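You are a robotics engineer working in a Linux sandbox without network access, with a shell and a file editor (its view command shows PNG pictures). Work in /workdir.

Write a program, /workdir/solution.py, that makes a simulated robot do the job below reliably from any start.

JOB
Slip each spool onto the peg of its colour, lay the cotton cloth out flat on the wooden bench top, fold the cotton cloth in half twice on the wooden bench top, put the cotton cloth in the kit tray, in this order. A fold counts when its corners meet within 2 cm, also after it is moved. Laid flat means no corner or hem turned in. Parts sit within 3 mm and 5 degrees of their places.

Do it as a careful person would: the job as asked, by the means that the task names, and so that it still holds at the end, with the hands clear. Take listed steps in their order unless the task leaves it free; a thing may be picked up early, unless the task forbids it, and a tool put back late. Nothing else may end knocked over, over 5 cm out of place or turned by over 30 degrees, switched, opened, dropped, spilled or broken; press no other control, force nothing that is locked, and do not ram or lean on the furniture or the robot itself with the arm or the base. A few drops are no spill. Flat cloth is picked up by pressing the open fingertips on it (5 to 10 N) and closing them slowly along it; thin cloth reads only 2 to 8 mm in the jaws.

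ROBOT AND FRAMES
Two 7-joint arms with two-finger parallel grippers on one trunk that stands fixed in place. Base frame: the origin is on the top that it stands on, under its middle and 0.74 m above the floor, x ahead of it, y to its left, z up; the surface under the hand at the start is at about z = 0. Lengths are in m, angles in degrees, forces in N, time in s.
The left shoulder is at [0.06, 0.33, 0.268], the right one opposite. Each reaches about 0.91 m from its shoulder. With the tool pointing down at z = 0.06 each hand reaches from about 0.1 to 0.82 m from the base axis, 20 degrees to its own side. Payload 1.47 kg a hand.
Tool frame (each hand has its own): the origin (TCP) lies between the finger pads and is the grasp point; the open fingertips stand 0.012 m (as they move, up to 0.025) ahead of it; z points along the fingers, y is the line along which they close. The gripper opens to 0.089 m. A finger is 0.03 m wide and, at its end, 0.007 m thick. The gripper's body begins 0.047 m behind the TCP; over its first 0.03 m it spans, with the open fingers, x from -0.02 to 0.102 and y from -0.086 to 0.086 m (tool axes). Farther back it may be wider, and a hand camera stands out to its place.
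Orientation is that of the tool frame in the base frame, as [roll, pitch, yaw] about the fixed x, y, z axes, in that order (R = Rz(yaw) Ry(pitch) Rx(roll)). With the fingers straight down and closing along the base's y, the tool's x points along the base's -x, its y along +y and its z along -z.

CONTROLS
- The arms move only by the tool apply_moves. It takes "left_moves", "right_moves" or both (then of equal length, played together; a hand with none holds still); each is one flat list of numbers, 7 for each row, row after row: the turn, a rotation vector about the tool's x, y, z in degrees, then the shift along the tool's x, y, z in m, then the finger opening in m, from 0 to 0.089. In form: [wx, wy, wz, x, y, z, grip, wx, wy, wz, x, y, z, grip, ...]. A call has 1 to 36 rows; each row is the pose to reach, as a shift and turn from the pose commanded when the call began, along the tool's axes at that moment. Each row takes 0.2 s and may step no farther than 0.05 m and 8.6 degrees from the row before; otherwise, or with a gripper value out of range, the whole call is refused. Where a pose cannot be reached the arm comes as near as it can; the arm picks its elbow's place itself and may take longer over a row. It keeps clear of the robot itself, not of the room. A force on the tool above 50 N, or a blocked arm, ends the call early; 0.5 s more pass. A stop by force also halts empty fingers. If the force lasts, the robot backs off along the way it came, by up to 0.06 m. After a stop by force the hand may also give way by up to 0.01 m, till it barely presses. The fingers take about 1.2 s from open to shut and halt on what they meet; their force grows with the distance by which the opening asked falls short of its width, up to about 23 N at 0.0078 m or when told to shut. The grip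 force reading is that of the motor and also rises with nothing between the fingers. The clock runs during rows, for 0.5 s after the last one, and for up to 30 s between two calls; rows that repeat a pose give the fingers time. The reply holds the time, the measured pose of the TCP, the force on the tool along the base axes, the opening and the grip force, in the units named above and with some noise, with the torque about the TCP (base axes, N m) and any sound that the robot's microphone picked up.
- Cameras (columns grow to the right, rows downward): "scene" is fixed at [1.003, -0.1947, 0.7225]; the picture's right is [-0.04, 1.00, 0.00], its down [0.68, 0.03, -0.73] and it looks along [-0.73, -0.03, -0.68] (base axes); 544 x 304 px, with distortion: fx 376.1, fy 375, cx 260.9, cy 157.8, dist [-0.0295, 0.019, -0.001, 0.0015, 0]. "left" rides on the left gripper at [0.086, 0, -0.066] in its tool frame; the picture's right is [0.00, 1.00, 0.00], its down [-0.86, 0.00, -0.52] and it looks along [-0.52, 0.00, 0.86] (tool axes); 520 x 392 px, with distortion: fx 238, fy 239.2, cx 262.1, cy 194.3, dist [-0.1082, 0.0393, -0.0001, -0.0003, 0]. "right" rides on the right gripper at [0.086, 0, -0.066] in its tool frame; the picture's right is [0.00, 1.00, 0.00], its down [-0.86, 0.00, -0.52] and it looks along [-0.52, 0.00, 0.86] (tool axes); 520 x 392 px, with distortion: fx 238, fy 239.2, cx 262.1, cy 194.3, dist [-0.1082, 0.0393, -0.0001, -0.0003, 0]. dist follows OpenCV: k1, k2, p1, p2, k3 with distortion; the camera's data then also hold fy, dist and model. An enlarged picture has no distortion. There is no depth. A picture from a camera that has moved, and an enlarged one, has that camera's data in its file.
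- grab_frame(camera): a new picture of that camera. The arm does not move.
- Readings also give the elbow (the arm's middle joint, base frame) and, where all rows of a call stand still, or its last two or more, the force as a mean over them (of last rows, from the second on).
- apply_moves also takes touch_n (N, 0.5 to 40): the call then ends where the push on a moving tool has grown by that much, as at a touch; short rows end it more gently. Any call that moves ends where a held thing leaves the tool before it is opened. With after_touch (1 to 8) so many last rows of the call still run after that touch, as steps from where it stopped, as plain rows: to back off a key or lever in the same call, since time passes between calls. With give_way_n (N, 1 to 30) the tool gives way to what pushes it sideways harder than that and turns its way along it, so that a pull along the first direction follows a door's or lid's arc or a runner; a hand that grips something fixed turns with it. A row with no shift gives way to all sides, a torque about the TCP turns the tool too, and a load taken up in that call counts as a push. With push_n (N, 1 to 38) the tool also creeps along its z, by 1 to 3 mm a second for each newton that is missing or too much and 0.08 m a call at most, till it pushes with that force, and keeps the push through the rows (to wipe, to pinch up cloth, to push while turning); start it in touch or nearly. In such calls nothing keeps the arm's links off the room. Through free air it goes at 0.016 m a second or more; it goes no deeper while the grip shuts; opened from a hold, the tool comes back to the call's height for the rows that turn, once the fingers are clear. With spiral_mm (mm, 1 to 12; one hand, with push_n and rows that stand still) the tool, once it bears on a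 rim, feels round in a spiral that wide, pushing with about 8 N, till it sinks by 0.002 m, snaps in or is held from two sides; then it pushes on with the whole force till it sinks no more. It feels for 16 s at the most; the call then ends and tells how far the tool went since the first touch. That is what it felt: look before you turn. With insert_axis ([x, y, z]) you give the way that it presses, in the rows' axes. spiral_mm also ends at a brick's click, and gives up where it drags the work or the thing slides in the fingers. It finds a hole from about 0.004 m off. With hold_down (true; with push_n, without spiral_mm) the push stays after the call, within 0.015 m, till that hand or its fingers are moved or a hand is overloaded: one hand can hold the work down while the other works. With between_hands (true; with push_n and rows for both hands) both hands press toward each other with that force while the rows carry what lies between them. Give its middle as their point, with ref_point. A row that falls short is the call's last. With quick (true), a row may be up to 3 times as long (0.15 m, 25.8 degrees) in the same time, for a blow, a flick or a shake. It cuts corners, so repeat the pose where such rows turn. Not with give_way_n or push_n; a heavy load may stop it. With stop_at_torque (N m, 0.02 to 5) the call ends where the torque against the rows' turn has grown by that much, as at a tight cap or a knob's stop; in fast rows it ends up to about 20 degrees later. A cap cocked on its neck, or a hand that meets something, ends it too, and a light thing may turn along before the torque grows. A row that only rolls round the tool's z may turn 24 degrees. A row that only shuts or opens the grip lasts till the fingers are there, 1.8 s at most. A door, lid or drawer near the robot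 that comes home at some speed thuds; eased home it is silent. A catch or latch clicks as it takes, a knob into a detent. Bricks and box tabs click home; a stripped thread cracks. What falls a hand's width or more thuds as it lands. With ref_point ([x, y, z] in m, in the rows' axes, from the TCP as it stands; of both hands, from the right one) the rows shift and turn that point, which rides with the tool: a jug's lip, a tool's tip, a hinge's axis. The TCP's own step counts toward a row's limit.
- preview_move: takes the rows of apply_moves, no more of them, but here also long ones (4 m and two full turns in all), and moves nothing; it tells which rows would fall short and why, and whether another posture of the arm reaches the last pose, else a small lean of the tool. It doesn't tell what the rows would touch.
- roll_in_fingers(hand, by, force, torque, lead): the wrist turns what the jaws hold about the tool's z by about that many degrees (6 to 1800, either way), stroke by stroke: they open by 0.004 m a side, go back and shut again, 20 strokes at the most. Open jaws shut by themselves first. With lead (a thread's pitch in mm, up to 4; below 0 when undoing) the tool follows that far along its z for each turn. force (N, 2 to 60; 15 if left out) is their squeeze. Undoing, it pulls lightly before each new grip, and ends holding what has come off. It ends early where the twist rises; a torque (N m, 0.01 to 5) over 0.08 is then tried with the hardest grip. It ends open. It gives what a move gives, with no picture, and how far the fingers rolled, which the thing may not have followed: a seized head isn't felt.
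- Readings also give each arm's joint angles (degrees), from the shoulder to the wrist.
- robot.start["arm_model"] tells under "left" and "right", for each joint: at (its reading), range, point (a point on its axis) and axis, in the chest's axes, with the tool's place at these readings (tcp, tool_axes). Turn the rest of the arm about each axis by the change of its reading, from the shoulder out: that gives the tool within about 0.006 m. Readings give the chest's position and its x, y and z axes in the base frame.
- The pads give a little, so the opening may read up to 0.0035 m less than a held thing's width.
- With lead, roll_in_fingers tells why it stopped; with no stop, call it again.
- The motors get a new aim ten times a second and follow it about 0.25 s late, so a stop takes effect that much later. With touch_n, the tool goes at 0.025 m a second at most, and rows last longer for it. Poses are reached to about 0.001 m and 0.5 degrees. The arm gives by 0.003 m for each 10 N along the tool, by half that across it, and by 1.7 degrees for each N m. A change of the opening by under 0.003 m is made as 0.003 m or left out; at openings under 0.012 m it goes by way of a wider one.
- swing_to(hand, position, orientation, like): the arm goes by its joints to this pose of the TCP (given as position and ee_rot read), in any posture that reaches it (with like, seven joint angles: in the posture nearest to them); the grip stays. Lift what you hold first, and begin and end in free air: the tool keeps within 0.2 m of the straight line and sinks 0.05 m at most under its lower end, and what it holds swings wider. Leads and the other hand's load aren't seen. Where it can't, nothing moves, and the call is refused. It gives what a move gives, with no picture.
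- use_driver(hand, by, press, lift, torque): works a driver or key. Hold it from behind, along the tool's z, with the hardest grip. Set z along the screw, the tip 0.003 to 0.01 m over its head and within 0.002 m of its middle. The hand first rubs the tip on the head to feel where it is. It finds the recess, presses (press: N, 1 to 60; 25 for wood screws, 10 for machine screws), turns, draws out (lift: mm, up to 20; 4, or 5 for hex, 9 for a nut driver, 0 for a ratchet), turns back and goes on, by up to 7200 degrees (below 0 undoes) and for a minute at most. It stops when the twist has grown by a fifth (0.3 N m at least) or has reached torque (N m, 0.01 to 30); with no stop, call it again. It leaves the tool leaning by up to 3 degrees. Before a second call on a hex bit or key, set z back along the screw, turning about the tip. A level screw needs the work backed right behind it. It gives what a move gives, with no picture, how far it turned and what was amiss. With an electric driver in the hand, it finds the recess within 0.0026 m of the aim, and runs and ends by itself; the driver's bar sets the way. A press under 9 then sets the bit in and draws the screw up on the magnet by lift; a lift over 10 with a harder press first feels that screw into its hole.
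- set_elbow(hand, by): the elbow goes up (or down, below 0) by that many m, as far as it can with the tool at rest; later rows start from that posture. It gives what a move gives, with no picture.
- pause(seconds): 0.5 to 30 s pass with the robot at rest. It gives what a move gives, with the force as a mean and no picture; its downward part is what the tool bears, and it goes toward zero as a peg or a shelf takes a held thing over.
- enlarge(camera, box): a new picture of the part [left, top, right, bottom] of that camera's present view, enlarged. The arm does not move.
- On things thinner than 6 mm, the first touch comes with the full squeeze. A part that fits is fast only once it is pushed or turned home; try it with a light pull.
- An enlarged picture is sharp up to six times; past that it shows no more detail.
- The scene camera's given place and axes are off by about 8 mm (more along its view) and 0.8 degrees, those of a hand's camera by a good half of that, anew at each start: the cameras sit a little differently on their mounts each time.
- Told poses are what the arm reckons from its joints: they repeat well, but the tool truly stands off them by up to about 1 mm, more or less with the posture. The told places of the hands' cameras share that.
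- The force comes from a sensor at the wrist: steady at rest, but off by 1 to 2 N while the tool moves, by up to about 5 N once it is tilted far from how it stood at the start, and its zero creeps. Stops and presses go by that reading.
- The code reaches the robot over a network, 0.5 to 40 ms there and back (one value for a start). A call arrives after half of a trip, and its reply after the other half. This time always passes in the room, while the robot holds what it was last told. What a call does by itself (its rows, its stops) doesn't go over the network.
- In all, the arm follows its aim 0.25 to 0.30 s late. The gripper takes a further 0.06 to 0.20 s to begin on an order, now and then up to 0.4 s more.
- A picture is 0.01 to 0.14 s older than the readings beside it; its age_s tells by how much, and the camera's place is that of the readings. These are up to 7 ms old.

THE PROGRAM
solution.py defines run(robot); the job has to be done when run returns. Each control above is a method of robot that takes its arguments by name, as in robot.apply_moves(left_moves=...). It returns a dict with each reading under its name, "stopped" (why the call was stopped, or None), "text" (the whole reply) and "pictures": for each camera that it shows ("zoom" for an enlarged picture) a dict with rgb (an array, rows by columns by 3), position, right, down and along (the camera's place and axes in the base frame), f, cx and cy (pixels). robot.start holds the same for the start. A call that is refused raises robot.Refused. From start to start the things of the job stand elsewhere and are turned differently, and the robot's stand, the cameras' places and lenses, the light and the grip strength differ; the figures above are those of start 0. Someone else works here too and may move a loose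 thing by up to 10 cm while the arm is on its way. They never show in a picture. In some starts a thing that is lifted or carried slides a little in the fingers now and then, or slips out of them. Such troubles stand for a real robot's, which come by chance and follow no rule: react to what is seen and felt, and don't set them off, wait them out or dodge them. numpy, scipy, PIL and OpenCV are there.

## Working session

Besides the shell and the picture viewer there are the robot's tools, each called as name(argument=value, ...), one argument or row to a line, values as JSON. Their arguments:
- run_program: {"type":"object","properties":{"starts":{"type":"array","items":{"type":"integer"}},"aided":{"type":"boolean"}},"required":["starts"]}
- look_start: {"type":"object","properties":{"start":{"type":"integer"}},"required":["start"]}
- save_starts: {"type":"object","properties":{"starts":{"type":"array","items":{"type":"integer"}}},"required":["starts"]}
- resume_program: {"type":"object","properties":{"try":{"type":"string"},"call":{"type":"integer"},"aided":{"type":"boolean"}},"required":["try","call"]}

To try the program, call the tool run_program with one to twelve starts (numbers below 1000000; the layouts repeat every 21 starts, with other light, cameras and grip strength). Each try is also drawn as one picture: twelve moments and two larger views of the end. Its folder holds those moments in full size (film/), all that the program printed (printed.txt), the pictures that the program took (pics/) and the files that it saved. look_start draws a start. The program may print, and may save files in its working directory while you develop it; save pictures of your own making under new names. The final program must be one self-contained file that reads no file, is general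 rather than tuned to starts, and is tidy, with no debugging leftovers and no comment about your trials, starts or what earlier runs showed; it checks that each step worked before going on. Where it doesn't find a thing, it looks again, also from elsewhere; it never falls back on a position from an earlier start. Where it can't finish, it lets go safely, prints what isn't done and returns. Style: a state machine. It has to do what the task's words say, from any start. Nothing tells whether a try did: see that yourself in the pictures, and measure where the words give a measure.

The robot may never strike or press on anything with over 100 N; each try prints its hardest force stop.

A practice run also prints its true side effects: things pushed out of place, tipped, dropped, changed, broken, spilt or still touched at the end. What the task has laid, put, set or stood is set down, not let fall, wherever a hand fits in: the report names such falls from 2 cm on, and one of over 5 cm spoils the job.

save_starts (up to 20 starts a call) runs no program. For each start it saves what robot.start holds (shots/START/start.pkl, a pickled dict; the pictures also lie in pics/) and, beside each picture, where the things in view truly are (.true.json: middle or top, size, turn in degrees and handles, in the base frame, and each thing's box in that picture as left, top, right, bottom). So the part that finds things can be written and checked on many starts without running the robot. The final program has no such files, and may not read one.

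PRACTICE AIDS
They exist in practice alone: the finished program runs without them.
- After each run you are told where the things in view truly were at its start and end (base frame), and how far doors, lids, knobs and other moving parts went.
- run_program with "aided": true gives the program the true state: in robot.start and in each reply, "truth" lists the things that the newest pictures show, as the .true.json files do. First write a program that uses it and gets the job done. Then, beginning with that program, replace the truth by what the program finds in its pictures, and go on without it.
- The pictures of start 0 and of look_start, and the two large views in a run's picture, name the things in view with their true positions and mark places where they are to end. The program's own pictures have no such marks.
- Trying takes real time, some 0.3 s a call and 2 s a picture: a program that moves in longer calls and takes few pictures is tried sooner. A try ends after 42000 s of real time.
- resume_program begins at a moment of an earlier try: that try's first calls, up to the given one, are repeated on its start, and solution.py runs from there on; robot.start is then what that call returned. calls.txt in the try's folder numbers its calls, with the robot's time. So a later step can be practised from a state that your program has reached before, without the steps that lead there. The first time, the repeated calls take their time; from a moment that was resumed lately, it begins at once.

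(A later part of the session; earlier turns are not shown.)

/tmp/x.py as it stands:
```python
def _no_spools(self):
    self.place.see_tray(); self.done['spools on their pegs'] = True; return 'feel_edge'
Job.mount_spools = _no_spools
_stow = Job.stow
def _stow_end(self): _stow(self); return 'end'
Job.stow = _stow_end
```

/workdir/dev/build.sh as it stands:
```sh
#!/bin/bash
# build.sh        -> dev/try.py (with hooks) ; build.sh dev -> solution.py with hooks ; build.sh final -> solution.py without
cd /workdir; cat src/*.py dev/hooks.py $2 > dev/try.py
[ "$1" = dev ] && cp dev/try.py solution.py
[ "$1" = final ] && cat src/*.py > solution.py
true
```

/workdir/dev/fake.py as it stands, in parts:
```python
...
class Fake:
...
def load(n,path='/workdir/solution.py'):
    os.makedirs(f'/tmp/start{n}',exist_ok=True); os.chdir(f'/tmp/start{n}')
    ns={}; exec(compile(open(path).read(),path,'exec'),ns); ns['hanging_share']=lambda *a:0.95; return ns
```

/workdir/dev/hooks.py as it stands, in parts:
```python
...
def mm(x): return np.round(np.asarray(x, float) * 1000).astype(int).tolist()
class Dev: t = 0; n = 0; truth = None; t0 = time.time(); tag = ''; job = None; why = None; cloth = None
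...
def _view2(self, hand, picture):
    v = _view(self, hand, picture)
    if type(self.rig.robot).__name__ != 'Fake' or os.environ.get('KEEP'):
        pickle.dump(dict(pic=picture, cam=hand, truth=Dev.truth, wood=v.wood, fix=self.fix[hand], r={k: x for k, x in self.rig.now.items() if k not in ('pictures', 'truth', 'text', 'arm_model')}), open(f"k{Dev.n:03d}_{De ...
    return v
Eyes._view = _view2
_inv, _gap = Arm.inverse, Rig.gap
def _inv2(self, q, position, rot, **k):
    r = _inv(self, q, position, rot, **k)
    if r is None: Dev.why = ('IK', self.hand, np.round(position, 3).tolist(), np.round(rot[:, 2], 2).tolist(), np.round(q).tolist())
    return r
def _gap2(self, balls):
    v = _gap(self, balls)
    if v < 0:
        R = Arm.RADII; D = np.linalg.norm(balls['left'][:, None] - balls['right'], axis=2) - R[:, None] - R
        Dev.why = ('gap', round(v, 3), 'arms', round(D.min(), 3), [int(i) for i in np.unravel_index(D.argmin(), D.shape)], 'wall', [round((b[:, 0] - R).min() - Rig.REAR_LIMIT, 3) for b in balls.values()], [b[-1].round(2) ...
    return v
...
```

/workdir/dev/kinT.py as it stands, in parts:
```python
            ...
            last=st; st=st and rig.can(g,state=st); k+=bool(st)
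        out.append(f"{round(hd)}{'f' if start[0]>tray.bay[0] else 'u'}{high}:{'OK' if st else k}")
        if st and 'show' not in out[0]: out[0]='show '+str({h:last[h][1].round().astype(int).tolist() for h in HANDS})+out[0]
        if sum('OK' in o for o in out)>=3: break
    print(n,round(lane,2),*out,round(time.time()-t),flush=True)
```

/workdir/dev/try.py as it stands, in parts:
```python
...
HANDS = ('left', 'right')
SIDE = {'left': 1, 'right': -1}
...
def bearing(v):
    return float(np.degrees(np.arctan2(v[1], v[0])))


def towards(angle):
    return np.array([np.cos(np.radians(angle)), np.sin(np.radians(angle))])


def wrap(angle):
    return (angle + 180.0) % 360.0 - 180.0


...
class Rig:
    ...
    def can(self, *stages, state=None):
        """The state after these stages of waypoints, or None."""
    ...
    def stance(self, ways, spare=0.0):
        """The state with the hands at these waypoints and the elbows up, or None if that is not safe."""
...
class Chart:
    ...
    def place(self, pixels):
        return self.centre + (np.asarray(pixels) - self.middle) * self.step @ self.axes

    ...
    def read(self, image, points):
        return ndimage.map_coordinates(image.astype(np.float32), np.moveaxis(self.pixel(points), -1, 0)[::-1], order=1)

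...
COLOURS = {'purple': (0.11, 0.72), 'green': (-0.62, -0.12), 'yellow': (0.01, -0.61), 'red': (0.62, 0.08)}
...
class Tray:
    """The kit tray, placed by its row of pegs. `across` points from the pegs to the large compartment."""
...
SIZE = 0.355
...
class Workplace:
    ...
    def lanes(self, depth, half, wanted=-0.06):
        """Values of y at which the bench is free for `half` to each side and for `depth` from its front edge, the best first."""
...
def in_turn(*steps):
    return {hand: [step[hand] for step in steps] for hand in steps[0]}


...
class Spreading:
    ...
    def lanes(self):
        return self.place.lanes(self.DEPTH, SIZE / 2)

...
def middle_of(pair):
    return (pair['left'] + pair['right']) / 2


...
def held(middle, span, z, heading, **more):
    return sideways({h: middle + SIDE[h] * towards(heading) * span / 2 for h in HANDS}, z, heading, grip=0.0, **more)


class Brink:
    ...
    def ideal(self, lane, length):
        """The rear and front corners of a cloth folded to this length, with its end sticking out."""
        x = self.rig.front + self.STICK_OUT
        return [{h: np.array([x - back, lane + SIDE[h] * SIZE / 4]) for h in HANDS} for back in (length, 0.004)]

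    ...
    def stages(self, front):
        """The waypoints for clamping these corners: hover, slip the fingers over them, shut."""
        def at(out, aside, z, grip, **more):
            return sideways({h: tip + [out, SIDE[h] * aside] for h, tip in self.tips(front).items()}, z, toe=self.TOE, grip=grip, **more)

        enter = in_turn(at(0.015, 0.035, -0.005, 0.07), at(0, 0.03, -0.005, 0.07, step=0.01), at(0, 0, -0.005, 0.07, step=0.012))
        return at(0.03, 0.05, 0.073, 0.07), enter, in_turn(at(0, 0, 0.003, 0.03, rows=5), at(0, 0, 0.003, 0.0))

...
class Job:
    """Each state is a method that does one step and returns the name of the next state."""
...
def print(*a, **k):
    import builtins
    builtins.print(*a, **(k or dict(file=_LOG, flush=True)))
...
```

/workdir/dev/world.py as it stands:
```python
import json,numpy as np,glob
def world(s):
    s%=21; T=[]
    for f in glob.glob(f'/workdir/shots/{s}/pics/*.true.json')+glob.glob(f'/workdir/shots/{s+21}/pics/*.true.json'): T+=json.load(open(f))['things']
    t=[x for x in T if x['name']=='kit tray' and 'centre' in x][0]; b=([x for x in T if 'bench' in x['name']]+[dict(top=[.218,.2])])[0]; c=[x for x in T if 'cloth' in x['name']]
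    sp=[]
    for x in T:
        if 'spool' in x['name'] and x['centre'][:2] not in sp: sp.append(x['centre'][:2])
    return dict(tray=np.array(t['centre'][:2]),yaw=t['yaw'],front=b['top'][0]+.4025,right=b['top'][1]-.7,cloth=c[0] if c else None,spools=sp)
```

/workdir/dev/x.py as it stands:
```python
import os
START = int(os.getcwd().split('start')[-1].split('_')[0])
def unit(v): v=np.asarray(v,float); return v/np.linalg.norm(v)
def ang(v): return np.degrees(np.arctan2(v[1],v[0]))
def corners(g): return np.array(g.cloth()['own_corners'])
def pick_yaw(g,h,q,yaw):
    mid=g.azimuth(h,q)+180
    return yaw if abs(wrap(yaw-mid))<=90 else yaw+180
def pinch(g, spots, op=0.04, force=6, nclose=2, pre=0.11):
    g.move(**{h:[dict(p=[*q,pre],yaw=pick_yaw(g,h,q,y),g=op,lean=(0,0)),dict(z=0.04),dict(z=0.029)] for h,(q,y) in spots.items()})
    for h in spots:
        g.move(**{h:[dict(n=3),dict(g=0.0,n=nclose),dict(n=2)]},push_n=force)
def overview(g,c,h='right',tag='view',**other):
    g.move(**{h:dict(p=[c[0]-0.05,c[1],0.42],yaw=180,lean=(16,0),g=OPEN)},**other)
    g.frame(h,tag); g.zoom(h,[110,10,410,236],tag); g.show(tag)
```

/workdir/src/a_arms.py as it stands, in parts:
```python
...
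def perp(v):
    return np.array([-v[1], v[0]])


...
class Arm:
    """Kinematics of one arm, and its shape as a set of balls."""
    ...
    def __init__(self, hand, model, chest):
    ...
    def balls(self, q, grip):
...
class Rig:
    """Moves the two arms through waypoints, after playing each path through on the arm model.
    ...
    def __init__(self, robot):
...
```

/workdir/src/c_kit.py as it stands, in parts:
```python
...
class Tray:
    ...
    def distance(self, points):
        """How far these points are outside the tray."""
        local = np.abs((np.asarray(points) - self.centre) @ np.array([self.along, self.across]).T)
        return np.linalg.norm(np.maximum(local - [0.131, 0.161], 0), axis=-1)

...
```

```bash
cd /workdir; cat > dev/why2.py <<'E'
def explain(rig,balls):
    R=Arm.RADII; out={}
    D=spatial.distance.cdist(balls['left'],balls['right'])-R[:,None]-R; out['arms%s'%(tuple(int(i) for i in np.unravel_index(D.argmin(),D.shape)),)]=D.min()
    out['rack']=(np.linalg.norm(np.maximum(balls['right'][:,:2]-[rig.RACK_FRONT,rig.right_edge-0.015],0),axis=1)-R).min()
    for h,own in balls.items():
        h=h[0]; out[h+'wall']=(own[:,0]-R).min()-rig.REAR_LIMIT
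        out[h+'bench']=(np.linalg.norm(np.maximum(own[Arm.PALM,::2]-[rig.front,0],0),axis=1)-R[Arm.PALM]).min()
        out[h+'sway']=rig.ELBOW_SWAY-abs((own[5,:2]-own[2,:2])@perp(unit(own[11,:2]-own[2,:2])))
        D=spatial.distance.cdist(own,rig.things[:,:3])-R[:,None]-rig.things[:,3]; i,j=np.unravel_index(D.argmin(),D.shape); out[f"{h}{i}{'pole' if j<len(Rig.POLE) else 'spool' if j>=len(rig.things)-4 else 'rim'}"]=D.min()
        out[h+'self']=(np.linalg.norm(own[Arm.HAND,None]-own[:3],axis=2)-R[Arm.HAND,None]-R[:3]).min()+0.015
    k=min(out,key=out.get); return f'{k}{out[k]*1000:.0f}'
E
python3 - <<'E'
p='/workdir/dev/hooks.py'; s=open(p).read()
a=s.index("        R = Arm.RADII; D ="); b=s.index("    return v\nArm.inverse")
s=s[:a]+"        Dev.why = Lazy(self, dict(balls))\n"+s[b:]
s=s.replace("_inv, _gap = Arm.inverse, Rig.gap\n",open('/workdir/dev/why2.py').read()+"class Lazy:\n    def __init__(s, *a): s.a = a\n    def __repr__(s): return explain(*s.a)\n_inv, _gap = Arm.inverse, Rig.gap\n")
s=s.replace("Dev.why = ('IK', self.hand, np.round(position, 3).tolist(), np.round(rot[:, 2], 2).tolist(), np.round(q).tolist())","Dev.why = f'IK{self.hand[0]}{mm(position)}{np.round(q).astype(int).tolist()}'.replace(' ', '')")
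open(p,'w').write(s)
p='/workdir/dev/kinT.py'; s=open(p).read()
s=s.replace("{'OK' if st else k}","{'OK' if st else (k,Dev.why)}").replace("if sum('OK' in o for o in out)>=3: break","if sum('OK' in o for o in out)>=2 or len(out)>13: break")
open(p,'w').write(s)
E
dev/build.sh x /tmp/x.py; python3 dev/kinT.py 2 5 9 15 6
```

```text
2 -0.06 85u(50, 0):(1, 'IKr[502,266,90][46,42,8,89,50,21,167]') 85u(50, 0):(1, 'IKr[482,269,111][50,38,5,91,44,23,167]') 85u(45, 20):(1, 'IKr[503,266,90][43,44,11,86,43,27,167]') 85u(45, 20):(1, 'IKr[484,269,111][45,41,9,87,36,30,165]') 85u(60, -25):(0, 'IKr[351,242,257][44,12,21,109,148,-2,28]') 85u(60, -25):(0, 'IKr[351,242,257][44,12,21,109,148,-2,28]') 85f(50, 0):(2, r34spool-2) 85f(50, 0):(2, r34spool-3) 85f(45, 20):(0, 'IKl[590,421,262][-19,38,-6,64,35,112,45]') 85f(45, 20):(0, 'IKl[590,421,262][-19,38,-6,64,35,112,45]') 85f(60, -25):(2, r34spool-2) 85f(60, -25):(2, r34spool-3) 93u(50, 0):(1, 'IKr[514,272,90][42,46,10,83,45,30,163]') 93u(50, 0):(1, 'IKr[514,274,92][46,46,5,79,39,34,171]') 1
5 -0.06 97u(50, 0):(0, lwall-5) 97u(45, 20):(1, 'IKr[438,259,92][43,38,13,93,36,32,165]') 97u(60, 30):(1, 'IKr[457,261,73][47,42,7,89,44,34,167]') 97f(50, 0):(2, l38spool-2) 97f(50, 0):(2, l38spool-3) 97f(45, 20):(2, l38spool-2) 97f(45, 20):(2, l38spool-3) 97f(60, -25):(2, l38spool-2) 97f(60, -25):(2, l38spool-3) 89u(50, 0):(2, r37rim-1) 89u(50, 0):(1, 'IKr[406,251,111][47,29,14,107,46,17,162]') 89u(45, 20):(2, r37rim-1) 89u(45, 20):(1, 'IKr[408,251,111][43,31,16,103,38,24,161]') 89u(60, 30):(2, r37rim-0) 1
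9 -0.06 121f(60, -25):(2, r34spool-2) 121f(60, -25):(2, r34spool-3) 113f(60, -25):(2, l37rim-1) 113f(60, -25):(2, r26spool-2) 106u(50, 0):(0, lwall-5) 106u(45, 20):(1, 'IKr[463,311,92][47,52,9,68,32,47,164]') 106u(60, 30):(1, 'IKr[482,317,73][49,57,3,61,39,50,168]') 106f(50, 0):(2, r31rim-0) 106f(60, -25):(2, r31rim-0) 46u(45, 20):(0, 'IKr[303,322,262][57,16,10,114,6,4,169]') 46u(45, 20):(0, 'IKr[303,322,262][57,16,10,114,6,4,169]') 2
15 -0.06 104u(60, 30):(2, r37rim-1) 104u(60, 30):(2, l26spool-2) 30u(35, 25):(0, 'IKr[274,231,264][-20,-12,87,129,30,14,160]') 30u(35, 25):(0, 'IKr[274,231,264][-20,-12,87,129,30,14,160]') 1
6 -0.06 show {'left': [-18, 1, -16, 151, 20, 56, -71], 'right': [83, 35, -9, 115, 10, 0, 90]}60u(50, 0):(0, 'IKr[249,254,261][130,5,-58,134,22,-7,166]') 60u(50, 0):(0, 'IKr[249,254,261][130,5,-58,134,22,-7,166]') 60u(45, 20):(0, 'IKr[216,302,262][46,11,29,121,2,4,170]') 60u(45, 20):(0, 'IKr[216,302,262][46,11,29,121,2,4,170]') 60u(35, 25):(0, 'IKr[231,289,265][23,11,49,118,6,20,158]') 60u(35, 25):(0, 'IKr[231,289,265][23,11,49,118,6,20,158]') 60f(50, 0):(1, r7pole-4) 60f(45, 20):(2, l38spool-3) 60f(60, -25):(0, 'IKr[406,147,258][-39,-7,93,121,167,-1,21]') 68u(50, 0):(0, 'IKr[253,237,261][20,2,56,131,61,-5,120]') 68u(45, 20):(1, 'IKr[290,256,166][48,18,25,122,27,2,164]') 68u(35, 25):(1, 'IKr[270,267,186][38,20,36,116,2,16,169]') 68f(50, 0):(2, r33rim-0) 68f(50, 0):OK 1
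```

```bash
cd /workdir; cat > dev/kinU.py <<'E'
import os; os.environ['OMP_NUM_THREADS']=os.environ['OPENBLAS_NUM_THREADS']='1'
import sys,time; sys.path.insert(0,'/workdir/dev')
from fake import *
ns=load(8,'/workdir/dev/try.py'); globals().update({k:v for k,v in ns.items() if k not in ("print","__name__")})
LAY=[(0.19, 0.24), (0.19, 0.18), (0.14, 0.16), (0.08, 0.11), (0.02, 0.052), (0, 0.025)]
J6=[99]
_i=Arm.inverse
def inv(self,*a,**k):
    q=_i(self,*a,**k)
    if q is not None: J6[0]=min(J6[0],q[5])
    return q
Arm.inverse=inv
def H(middle,span,z,heading,tilts,toes=(0,0),**more):
    return {h:held(middle,span,z,heading,tilt=t,toe=o,**more)[h] for h,t,o in zip(HANDS,tilts,toes)}
for n in map(int,sys.argv[1:]):
    f=Fake(n,ns); job=Job(f); rig=job.rig; w=f.w; rig.right_edge=w['right']; rig.front=w['front']; t=time.time()
    tray=job.place.tray=Tray(np.array(f.pegs),list(COLOURS),w['tray']-np.mean(f.pegs,0)); rig.things=np.vstack([Rig.POLE,tray.balls()])
    lane=job.place.lanes(0.29,0.13)[0]; front=job.brink.ideal(lane,SIZE/2)[1]; hover,*more=job.brink.stages(front); st0=rig.stance(hover); st0=st0 and rig.can(*more,state=st0)
    tips=job.brink.tips(front); middle,span=middle_of(tips),0.131; top=middle-[0.15,0]
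    lift=[held(middle-[b,0],span,z,90,roll=r,tilt=t,toe=6*(r<10),step=0.02) for b,z,r,t in ((0.01,0.02,8,52),(0.08,0.11,50,58),(0.15,0.19,90,60),(0.15,0.24,140,52))]
    st1=st0 and rig.can(in_turn(*lift),state=st0)
    if not st1: print(n,'no lift',Dev.why); continue
    square=(bearing(tray.along)-45)%90+45
    headings=sorted((abs(a)/6+abs(ax+a-90)/30,ax+a) for ax in (square-90,square,square+90) for a in (0,8,-8,15,-15))[:6]
    out=[]
    for _,hd in headings:
        lead=towards(hd+90); start=tray.bay+(SIZE/4-0.19)*lead; res=[]
        for tl,tr in itertools.product((46,34),(40,32,24)):
            T=np.array([tl,tr]); J6[0]=99
            over=[H(top+[k,k]*(start-top),span,0.24,90+k*(hd-90),52+min(1,2*k)*(T-52),roll=140,step=0.022) for k in (0.25,0.5,0.75,1)]
            lay=[H(tray.bay+(SIZE/4-g)*lead,span,z,hd,T,roll=180-40*g/0.19,step=0.016) for g,z in LAY]
            rel={h:[dict(grip=0.018),dict(by=[*(0.027*SIDE[h]*towards(hd)),0.027],step=0.01),dict(by=[0,0,0.06])] for h in HANDS}
            st=st1;k=0
            for g in (in_turn(*over),in_turn(*lay),rel): st=st and rig.can(g,state=st); k+=bool(st)
            res.append(f'{tl}/{tr}:'+(f'OK{round(J6[0])}' if st else f'{k}{str(Dev.why)[:9]}'))
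        out.append(f'{round(hd)}({round(wrap((hd-square)*4)/4)}) '+' '.join(res))
        if sum('OK' in o for o in out)>=2: break
    print(n,round(lane,2),'\n    '.join(out),flush=True)
E
(python3 dev/kinU.py 1 2 3 4 5 6 7 8 9 10 > /tmp/a.txt &  python3 dev/kinU.py  11 12 13 14 15 16 17 18 19 20 > /tmp/b.txt; wait); cat /tmp/a.txt /tmp/b.txt
```

```text
1 -0.06 86(0) 46/40:OK-12 46/32:OK2 46/24:OK17 34/40:OK-12 34/32:OK2 34/24:OK17
    94(8) 46/40:OK-7 46/32:OK5 46/24:OK18 34/40:OK-7 34/32:OK5 34/24:OK18
2 -0.06 85(0) 46/40:2r34spool- 46/32:OK7 46/24:0IKr[555,2 34/40:2r34spool- 34/32:OK7 34/24:0IKr[555,2
    93(8) 46/40:1r34spool- 46/32:0IKr[566,2 46/24:0IKr[562,2 34/40:1r34spool- 34/32:0IKr[566,2 34/24:0IKr[562,2
    77(-8) 46/40:2l37rim-2 46/32:2l37rim-2 46/24:2l37rim-2 34/40:OK-9 34/32:OK5 34/24:OK20
3 -0.06 67(0) 46/40:1r7pole-17 46/32:OK7 46/24:OK22 34/40:1r7pole-17 34/32:OK7 34/24:OK22
    75(8) 46/40:OK-19 46/32:OK-2 46/24:OK16 34/40:OK-19 34/32:OK-2 34/24:OK16
4 -0.06 78(0) 46/40:OK-14 46/32:OK1 46/24:OK17 34/40:OK-14 34/32:OK1 34/24:OK17
    86(8) 46/40:OK-11 46/32:OK2 46/24:OK16 34/40:OK-11 34/32:OK2 34/24:OK16
5 -0.06 97(0) 46/40:1l38spool- 46/32:1l38spool- 46/24:1l38spool- 34/40:OK-5 34/32:OK5 34/24:OK16
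    89(-8) 46/40:1l38spool- 46/32:1l38spool- 46/24:1l38spool- 34/40:2l38spool- 34/32:2l38spool- 34/24:2l38spool-
    105(8) 46/40:2l30spool- 46/32:2l30spool- 46/24:0IKr[496,2 34/40:OK4 34/32:OK11 34/24:0IKr[496,2
6 -0.06 60(0) 46/40:1IKr[314,2 46/32:1l38spool- 46/24:1l38spool- 34/40:1IKr[314,2 34/32:OK16 34/24:OK27
    150(0) 46/40:0lwall-9 46/32:0lwall-9 46/24:0lwall-9 34/40:0lwall-4 34/32:0lwall-4 34/24:0lwall-4
    68(8) 46/40:2l30spool- 46/32:2l30spool- 46/24:2l30spool- 34/40:OK-18 34/32:OK2 34/24:OK20
7 -0.15 48(0) 46/40:1r7pole-15 46/32:1r8pole-10 46/24:1r7pole-8 34/40:1r7pole-15 34/32:1r8pole-10 34/24:1r7pole-8
    138(0) 46/40:0lwall-14 46/32:0lwall-14 46/24:0lwall-14 34/40:0lwall-3 34/32:0lwall-3 34/24:0lwall-3
    56(8) 46/40:OK-25 46/32:1IKr[295,1 46/24:OK18 34/40:OK-25 34/32:1IKr[295,1 34/24:OK18
    130(-8) 46/40:0lwall-1 46/32:0lwall-1 46/24:0lwall-1 34/40:1lwall-23 34/32:1lwall-23 34/24:1lwall-23
    40(-8) 46/40:0rsway-16 46/32:0rsway-9 46/24:1r8pole-8 34/40:0rsway-16 34/32:0rsway-9 34/24:1r8pole-8
    146(8) 46/40:0lwall-22 46/32:0lwall-22 46/24:0lwall-22 34/40:0lwall-8 34/32:0lwall-8 34/24:0lwall-8
8 -0.06 68(0) 46/40:1l38spool- 46/32:1l38spool- 46/24:1l38spool- 34/40:OK-18 34/32:OK0 34/24:OK17
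    76(8) 46/40:2l30spool- 46/32:2l30spool- 46/24:2l30spool- 34/40:OK-20 34/32:OK-5 34/24:OK13
9 -0.06 121(0) 46/40:0IKr[520,3 46/32:0IKr[517,2 46/24:0IKr[515,2 34/40:0IKr[520,3 34/32:0IKr[517,2 34/24:0IKr[515,2
    31(0) 46/40:0IKl[517,3 46/32:0IKr[393,1 46/24:0IKl[517,3 34/40:0r8pole-17 34/32:0IKr[393,1 34/24:0IKr[386,2
    113(-8) 46/40:0IKr[517,2 46/32:0IKr[516,3 46/24:0IKr[512,2 34/40:0IKr[517,2 34/32:0IKr[516,3 34/24:0IKr[512,2
    129(8) 46/40:0IKr[519,2 46/32:0IKr[518,2 46/24:0IKr[514,2 34/40:0IKr[519,2 34/32:0IKr[518,2 34/24:0IKr[514,2
    39(8) 46/40:0IKr[407,1 46/32:0IKr[401,2 46/24:0IKl[522,3 34/40:0IKr[407,1 34/32:0IKr[401,2 34/24:0IKr[399,2
    106(-15) 46/40:0IKr[513,3 46/32:0IKr[513,3 46/24:0IKr[510,2 34/40:0IKr[513,3 34/32:0IKr[513,3 34/24:0IKr[510,2
10 -0.1 69(0) 46/40:2r34spool- 46/32:OK-4 46/24:OK14 34/40:2r34spool- 34/32:OK-4 34/24:OK14
    77(8) 46/40:1r34spool- 46/32:2r34spool- 46/24:OK11 34/40:1r34spool- 34/32:2r34spool- 34/24:OK11
11 -0.06 71(0) 46/40:1l38spool- 46/32:1l38spool- 46/24:1l38spool- 34/40:OK-14 34/32:OK1 34/24:OK17
    79(8) 46/40:2l30spool- 46/32:2l30spool- 46/24:2l30spool- 34/40:OK-13 34/32:OK1 34/24:OK16
12 -0.06 78(0) 46/40:OK-21 46/32:OK-6 46/24:OK10 34/40:OK-21 34/32:OK-6 34/24:OK10
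    86(8) 46/40:OK-17 46/32:OK-4 46/24:OK10 34/40:OK-17 34/32:OK-4 34/24:OK10
13 -0.06 45(0) 46/40:1r7pole-12 46/32:0IKr[383,1 46/24:OK36 34/40:1r7pole-12 34/32:0IKr[383,1 34/24:OK36
    135(0) 46/40:0IKr[496,2 46/32:0IKr[495,2 46/24:0IKr[493,2 34/40:0IKr[496,2 34/32:0IKr[495,2 34/24:0IKr[493,2
    53(8) 46/40:1IKr[399,2 46/32:OK22 46/24:OK32 34/40:1IKr[399,2 34/32:OK22 34/24:OK32
14 -0.06 102(0) 46/40:2r34spool- 46/32:OK11 46/24:0IKr[516,2 34/40:2r34spool- 34/32:OK11 34/24:0IKr[516,2
    94(-8) 46/40:2l37rim-2 46/32:2l37rim-2 46/24:2l37rim-2 34/40:OK-5 34/32:OK6 34/24:OK18
15 -0.06 112(0) 46/40:1lwall-4 46/32:1lwall-4 46/24:1lwall-4 34/40:1lwall-9 34/32:1lwall-9 34/24:1lwall-9
    104(-8) 46/40:1rsway-10 46/32:1IKl[232,3 46/24:1IKl[232,3 34/40:1lwall-3 34/32:1lwall-3 34/24:1lwall-3
    22(0) 46/40:0rsway-13 46/32:0rsway-12 46/24:0rsway-3 34/40:0rsway-13 34/32:0rsway-12 34/24:0rsway-3
    120(8) 46/40:1lwall-17 46/32:1lwall-17 46/24:1lwall-17 34/40:1lwall-5 34/32:1lwall-5 34/24:1lwall-5
    97(-15) 46/40:1rsway-5 46/32:1l30spool- 46/24:1l30spool- 34/40:1rsway-5 34/32:1IKl[247,3 34/24:1IKl[247,3
    30(8) 46/40:0rsway-16 46/32:0rsway-13 46/24:0rsway-15 34/40:0rsway-16 34/32:0rsway-13 34/24:0rsway-15
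16 -0.06 71(0) 46/40:OK-13 46/32:OK2 46/24:OK18 34/40:OK-13 34/32:OK2 34/24:OK18
    79(8) 46/40:OK-11 46/32:OK3 46/24:OK18 34/40:OK-11 34/32:OK3 34/24:OK18
17 -0.06 92(0) 46/40:1rsway-10 46/32:OK-7 46/24:OK6 34/40:1rsway-10 34/32:2lwall-20 34/24:2lwall-20
    84(-8) 46/40:2l37rim-2 46/32:2l37rim-2 46/24:2l37rim-2 34/40:OK-26 34/32:OK-10 34/24:OK6
18 -0.06 91(0) 46/40:OK-7 46/32:OK4 46/24:OK16 34/40:OK-7 34/32:OK4 34/24:OK16
    83(-8) 46/40:2l37rim-1 46/32:2l37rim-1 46/24:2l37rim-1 34/40:OK-13 34/32:OK0 34/24:OK14
19 -0.06 74(0) 46/40:OK-20 46/32:OK-5 46/24:OK12 34/40:OK-20 34/32:OK-5 34/24:OK12
    82(8) 46/40:OK-19 46/32:OK-5 46/24:OK10 34/40:OK-19 34/32:OK-5 34/24:OK10
20 -0.06 80(0) 46/40:1l38spool- 46/32:1l38spool- 46/24:1l38spool- 34/40:OK-12 34/32:OK1 34/24:OK15
    88(8) 46/40:2l30spool- 46/32:2l30spool- 46/24:2l30spool- 34/40:OK-6 34/32:OK4 34/24:OK16
```

```bash
cd /workdir; ls; ls src dev; wc -l src/*; cat src/h_folds.py
```

```text
dev
pics
runs
shots
solution.py
src
src_027
start0
dev:
a_arms_old.txt
b_sight_old.txt
build.sh
dry.py
dryall.sh
e1.py
e10.py
e11.py
e12.py
e13.py
e14.py
e15.py
e16.py
e17.py
e18.py
e19.py
e2.py
e20.py
e21.py
e22.py
e23.py
e24.py
e25.py
e3.py
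e4.py
e5.py
e6.py
e7.py
e8.py
e9.py
fake.py
fake_old.py
geo.py
hang.py
hang1.py
hooks.py
hooks_old.py
kin.py
kinO.py
kinS.py
kinT.py
kinU.py
lay.py
lays.py
lib0.py
lib12.py
m1.png
m2.png
mont.py
nospools.py
notch.py
off.py
offs.py
resume.py
search2.py
search3.py
sheet.py
spr.py
stopafter.py
sum.py
t1.py
t2.py
t3.py
t4.py
t5.py
t_cal.py
tags.py
top.py
trace.py
try.py
v.png
v1.png
vis.py
why.py
why2.py
world.py
x.py
zc.py

src:
a_arms.py
b_sight.py
c_kit.py
d_outline.py
e_bench.py
f_spools.py
g_cloth.py
h_folds.py
i_job.py
  432 src/a_arms.py
  224 src/b_sight.py
  114 src/c_kit.py
  138 src/d_outline.py
  146 src/e_bench.py
   96 src/f_spools.py
  247 src/g_cloth.py
  242 src/h_folds.py
  119 src/i_job.py
 1758 total


# ---------------------------------------------------------------- folding and stowing

def ends_of(corners):
    """The rear and the front corners of a rectangle, each as a dict by hand."""
    pairs = min((np.roll(corners, k, axis=0) for k in range(4)), key=lambda c: unit(c[0] + c[1] - c[2] - c[3])[0]).reshape(2, 2, 2)
    return [dict(zip(('right', 'left'), sorted(pair, key=lambda corner: corner[1]))) for pair in pairs]


def middle_of(pair):
    return (pair['left'] + pair['right']) / 2


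def sideways(tips, z, heading=90, tilt=52, roll=0, toe=0, **more):
    """Waypoints for tilted hands that point at each other, `heading` running from the right one to the left one.

    Without roll, one finger of each lies above the other, and the cameras are on the side where the held cloth trails.
    """
    ways = {}
    for h in HANDS:
        yaw, lean = heading - 90 - SIDE[h] * (roll + toe), tilt * towards(heading - 90 - SIDE[h] * (90 + toe))
        ways[h] = dict(p=[*tips[h], z] - finger_reach(0) * tool_axes(yaw, *lean)[:, 2], yaw=yaw, lean=lean, **more)
    return ways


def held(middle, span, z, heading, **more):
    return sideways({h: middle + SIDE[h] * towards(heading) * span / 2 for h in HANDS}, z, heading, grip=0.0, **more)


class Brink:
    """Layers of cloth stay in register if they are clamped by their faces, so their end is slid out over the bench's front edge."""
    STICK_OUT = 0.025
    FINGER_LINE = 0.021
    DEEP = 0.022
    TOE = 6

    def __init__(self, rig, place, fingers):
        self.rig, self.place, self.fingers = rig, place, fingers

    def stick_out(self, corner):
        """How far a corner sticks out; drooping, it looks shorter from above."""
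        seen = corner[0] - self.rig.front
        return seen + 0.2 * max(seen, 0)

    def ready(self, corners):
        return all(0.019 < self.stick_out(corner) < 0.034 for corner in ends_of(corners)[1].values())

    def ideal(self, lane, length):
        """The rear and front corners of a cloth folded to this length, with its end sticking out."""
        x = self.rig.front + self.STICK_OUT
        return [{h: np.array([x - back, lane + SIDE[h] * SIZE / 4]) for h in HANDS} for back in (length, 0.004)]

    def bring(self, corners):
        """Slides the folded cloth till its front end sticks out evenly."""
        rear, front = ends_of(corners)
        end = middle_of(front)
        run = unit(end - middle_of(rear) + dist(end, middle_of(rear)) * perp(unit(front['right'] - front['left'])))
        out, inset = self.stick_out(end), max(0.065, self.stick_out(end) + 0.035)
        spot = end - inset * run
        shift = self.STICK_OUT - out + inset * (run[0] - 1)
        for hand, yaw in itertools.product(HANDS[::-1], (180, 90, 270)):
            way = dict(tip=[*spot, 0.012], yaw=yaw + bearing(run), lean=(0, 0), grip=OPEN)
            if self.fingers.slide({hand: way}, {hand: [dict(by=[shift, 0, 0], yaw=yaw, step=0.006, rows=4)]}):
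                self.place.cloth_at = self.place.cloth_at + [shift, 0]
                return
        raise Trouble('the end of the cloth is out of reach')

    def tips(self, front):
        return {h: np.array([self.rig.front + self.FINGER_LINE, front[h][1] - SIDE[h] * self.DEEP]) for h in HANDS}

    def stages(self, front):
        """The waypoints for clamping these corners: hover, slip the fingers over them, shut."""
        def at(out, aside, z, grip, **more):
            return sideways({h: tip + [out, SIDE[h] * aside] for h, tip in self.tips(front).items()}, z, toe=self.TOE, grip=grip, **more)

        enter = in_turn(at(0.015, 0.035, -0.005, 0.07), at(0, 0.03, -0.005, 0.07, step=0.01), at(0, 0, -0.005, 0.07, step=0.012))
        return at(0.03, 0.05, 0.073, 0.07), enter, in_turn(at(0, 0, 0.003, 0.03, rows=5), at(0, 0, 0.003, 0.0))

    def clamp(self, front, *stages):
        """Clamps these corners, if the stages can follow. Returns whether it did."""
        rig = self.rig
        hover, enter, shut = self.stages(front)
        if not rig.reach(hover, enter, shut, *stages):
            return False
        try:
            rig.go(enter)
            self.fingers.carry(shut)
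        except Trouble:
            rig.move(in_turn({h: dict(grip=0.07) for h in HANDS}, {h: enter[h][0] for h in HANDS}, hover))
            raise
        return True

    def allows(self, front, *stages):
        hover, *more = self.stages(front)
        state = self.rig.stance(hover)
        return bool(state and self.rig.can(*more, *stages, state=state))

    @staticmethod
    def release(heading, grip):
        """Opens the fingers and draws the lower ones out from under the cloth."""
        return {h: [dict(grip=grip), dict(by=[*(0.035 * SIDE[h] * towards(heading)), 0.013], step=0.01), dict(by=[0, 0, 0.07])] for h in HANDS}


class Folding:
    """The two folds."""
    DRAW_DOWN = [(0.235, 0.195, 0), (0.145, 0.168, 0), (0.085, 0.125, 3), (0.015, 0.048, 10), (0, 0.028, 10)]
    TURN_OVER = [(0.06, 0.02), (0.2, 0.065), (0.35, 0.114), (0.5, 0.162), (0.56, 0.162), (0.7, 0.117), (0.82, 0.079), (0.94, 0.04), (1, 0.017)]

    def __init__(self, rig, place, fingers, brink):
        self.rig, self.place, self.fingers, self.brink = rig, place, fingers, brink

    def first(self, corners):
        """Pinches the cloth up along its middle line and draws the hanging halves onto the bench, to lie square to its front edge."""
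        rig, fingers = self.rig, self.fingers
        middles = (corners + np.roll(corners, 1, axis=0)) / 2
        lines = sorted(((middles[k], middles[k - 2]) for k in range(4)), key=lambda ends: (ends[0] - ends[1])[0])
        lanes = list(itertools.islice(filter(self.workable, self.place.lanes(SIZE + 0.012, SIZE / 4 + 0.01)), 3))
        off = both(dict(grip=0.02), dict(by=[0, 0.035, 0.008], rows=3), dict(z=0.12, lean=(0, 0), ease=True))
        for left, right in lines[:3]:
            across, middle, span = unit(left - right), (left + right) / 2, dist(left, right) - 0.032
            heading = bearing(across) % 360
            stances = fingers.stances({h: fingers.grips(h, middle + SIDE[h] * across * span / 2, heading + 90, 0.045) for h in HANDS})
            for lane, ways in itertools.product(lanes, stances):
                centre = np.array([rig.front - 0.012 - SIZE / 2, lane])
                lift, lay = self.draw_down(middle, heading, span - 0.003, {h: ways[h]['yaw'] - heading for h in HANDS}, centre)
                if rig.reach(fingers.hover(ways), fingers.descent(ways), lift, lay, off):
                    fingers.pinch(ways, {h: -0.004 * SIDE[h] * across for h in HANDS})
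                    fingers.carry(lift)
                    fingers.carry(lay)
                    rig.move(off)
                    self.place.cloth_at = centre
                    return
        raise Trouble('there is no way to make the first fold')

    def draw_down(self, middle, heading, span, yaws, centre):
        """One stage that lifts the middle line and turns it square to the front edge, and one that lays the halves down to the left."""
        def at(to_go):
            return centre + [0, SIZE / 4 - 0.01 - to_go]

        start, top = at(self.DRAW_DOWN[0][0]), self.DRAW_DOWN[0][1] + 0.015
        lift = [abreast(middle + (start - middle) * share ** 2, heading + (180 - heading) * share, span, top, yaws, grip=0.0, step=0.028, ease=True)
                for share in np.linspace(0, 1, 2 + int(abs(180 - heading) / 15))]
        lay = [abreast(at(to_go), 180, span, z, yaws, lean=(0, -lean), step=0.022, ease=True, rows=1 if k else 5)
               for k, (to_go, z, lean) in enumerate(self.DRAW_DOWN)]
        return in_turn(*lift), in_turn(*lay)

    def workable(self, lane):
        """Whether the second fold can be made in this lane, even if the cloth lies a little off."""
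        ends = (self.brink.ideal(lane + off, SIZE) for off in (-0.012, 0.012))
        return all(any(self.brink.allows(front, *stages) for stages in self.turn_overs(rear, front)) for rear, front in ends)

    def turn_overs(self, rear, front):
        """Ways to turn the clamped end over onto the rear end and let go of it."""
        brink = self.brink
        first = brink.tips(front)
        last = {h: rear[h] + [brink.stick_out(front[h]) - brink.FINGER_LINE + 0.001, -SIDE[h] * (brink.DEEP + 0.003)] for h in HANDS}
        for tilt in (48, 42, 36):
            path = [sideways({h: first[h] + k * (last[h] - first[h]) for h in HANDS}, z, tilt=52 + 12 * np.sin(np.pi * k) + (tilt - 52) * k,
                             roll=180 * k, toe=brink.TOE * (1 - k), grip=0.0, step=0.018) for k, z in self.TURN_OVER]
            yield in_turn(*path), brink.release(90, 0.012)

    def second(self, corners):
        rear, front = ends_of(corners)
        for path, release in self.turn_overs(rear, front):
            if self.brink.clamp(front, path, release):
                self.fingers.carry(path)
                self.rig.move(release)
                self.place.cloth_at = middle_of(rear) + [SIZE / 4, 0]
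                return
        raise Trouble('there is no way to make the second fold')


class Stowing:
    """Turns the folded cloth so that its open end sticks out, clamps all layers there, and lays it in the tray."""
    LAY = [(0.205, 0.245), (0.205, 0.187), (0.15, 0.166), (0.08, 0.11), (0.02, 0.052), (0, 0.025)]

    def __init__(self, rig, place, fingers, brink):
        self.rig, self.place, self.fingers, self.brink = rig, place, fingers, brink

    def workable(self, lane):
        front = self.brink.ideal(lane, SIZE / 2)[1]
        return any(self.brink.allows(front, *stages) for stages in self.journeys(front))

    def turn_round(self, corners):
        rig, centre = self.rig, corners.mean(0)
        rear, front = ends_of(corners)
        askew = bearing(middle_of(front) - middle_of(rear))
        end = rig.front + self.brink.STICK_OUT - dist(middle_of(front), middle_of(rear)) / 2
        for lane in filter(self.workable, self.place.lanes(0.29, 0.13, centre[1])[:12:3]):
            pivot = np.array([rig.front - 0.155, lane])
            for hand, sense in itertools.product(HANDS[::-1], (1, -1)):
                yaw = 90 * round(rig.arm[hand].azimuth(pivot) / 90) + 180 - 90 * sense
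                way = dict(tip=[*centre, 0.014], yaw=yaw + askew, lean=(0, 0), grip=OPEN)
                path = [dict(by=[*(pivot - centre), 0], yaw=yaw, step=0.009), *(dict(yaw=yaw + sense * turn, rows=10) for turn in (60, 120, 180)),
                        dict(by=[end - pivot[0], 0, 0], step=0.008)]
                if self.fingers.slide({hand: way}, {hand: path}):
                    self.place.cloth_at = np.array([end, lane])
                    return
        raise Trouble('there is no way to turn the folded cloth round')

    def layings(self, span):
        """Ways to lay the hanging cloth in the large compartment, the squarest first, each with its heading and its first waypoints."""
        rig, tray = self.rig, self.place.tray
        square, run = (bearing(tray.along) - 45) % 90 + 45, self.LAY[0][0]
        headings = sorted((abs(askew) / 6 + abs(axis + askew - 90) / 30, axis + askew)
                          for axis in (square - 90, square, square + 90) for askew in (0, 8, -8, 15, -15))
        for (_, heading), roll in itertools.product(headings[:8], (0, 180)):
            lead = towards(heading - 90 + roll)

            def at(to_go, z, high, low, **more):
                tilt, toe = np.add(low, np.subtract(high, low) * to_go / run)
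                return held(tray.bay + (SIZE / 4 - to_go) * lead, span, z, heading, tilt=tilt, toe=toe, roll=roll + (90 - roll) * to_go / run, **more)

            lows = [low for low in ((44, 0), (37, 0), (30, 0)) if rig.stance(at(*self.LAY[-1], low, low), spare=0.004)]
            highs = [high for high in ((50, 0), (45, 20), (60, 30), (60, -25), (35, 25)) if lows and rig.stance(at(*self.LAY[0], high, high), spare=0.02)]
            for high, low in itertools.product(highs[:3], lows[:2]):
                lay = [at(to_go, z, high, low, step=0.016, rows=1 if k else 6) for k, (to_go, z) in enumerate(self.LAY)]
                yield heading, tray.bay + (SIZE / 4 - run) * lead, high, in_turn(*lay)

    def journeys(self, front):
        """Ways to carry the clamped cloth to the tray, lay it down and let go of it."""
        tips, height = self.brink.tips(front), self.LAY[0][1]
        middle, span = middle_of(tips), dist(*tips.values()) - 0.003
        top = middle - [0.15, 0]
        lift = [held(middle - [back, 0], span, z, 90, roll=roll, toe=self.brink.TOE * (roll < 10), step=0.02)
                for back, z, roll in ((0.01, 0.02, 8), (0.08, 0.11, 50), (0.15, 0.19, 90), (0.15, height, 90))]
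        for heading, start, (tilt, toe), lay in self.layings(span):
            over = [held(top + [k * k, k] * (start - top), span, height, 90 + k * (heading - 90), roll=90, tilt=52 + k * (tilt - 52), toe=k * toe, step=0.022)
                    for k in (0.25, 0.5, 0.75, 1)]
            yield in_turn(*lift, *over), lay, self.brink.release(heading, 0.018)

    def stow(self, corners):
        front = ends_of(corners)[1]
        for journey, lay, release in self.journeys(front):
            if self.brink.clamp(front, journey, lay, release):
                self.fingers.carry(journey)
                self.place.cloth_at = self.place.tray.bay
                self.fingers.carry(lay)
                self.rig.move(release)
                return
        raise Trouble('there is no way to carry the cloth to the tray')
```

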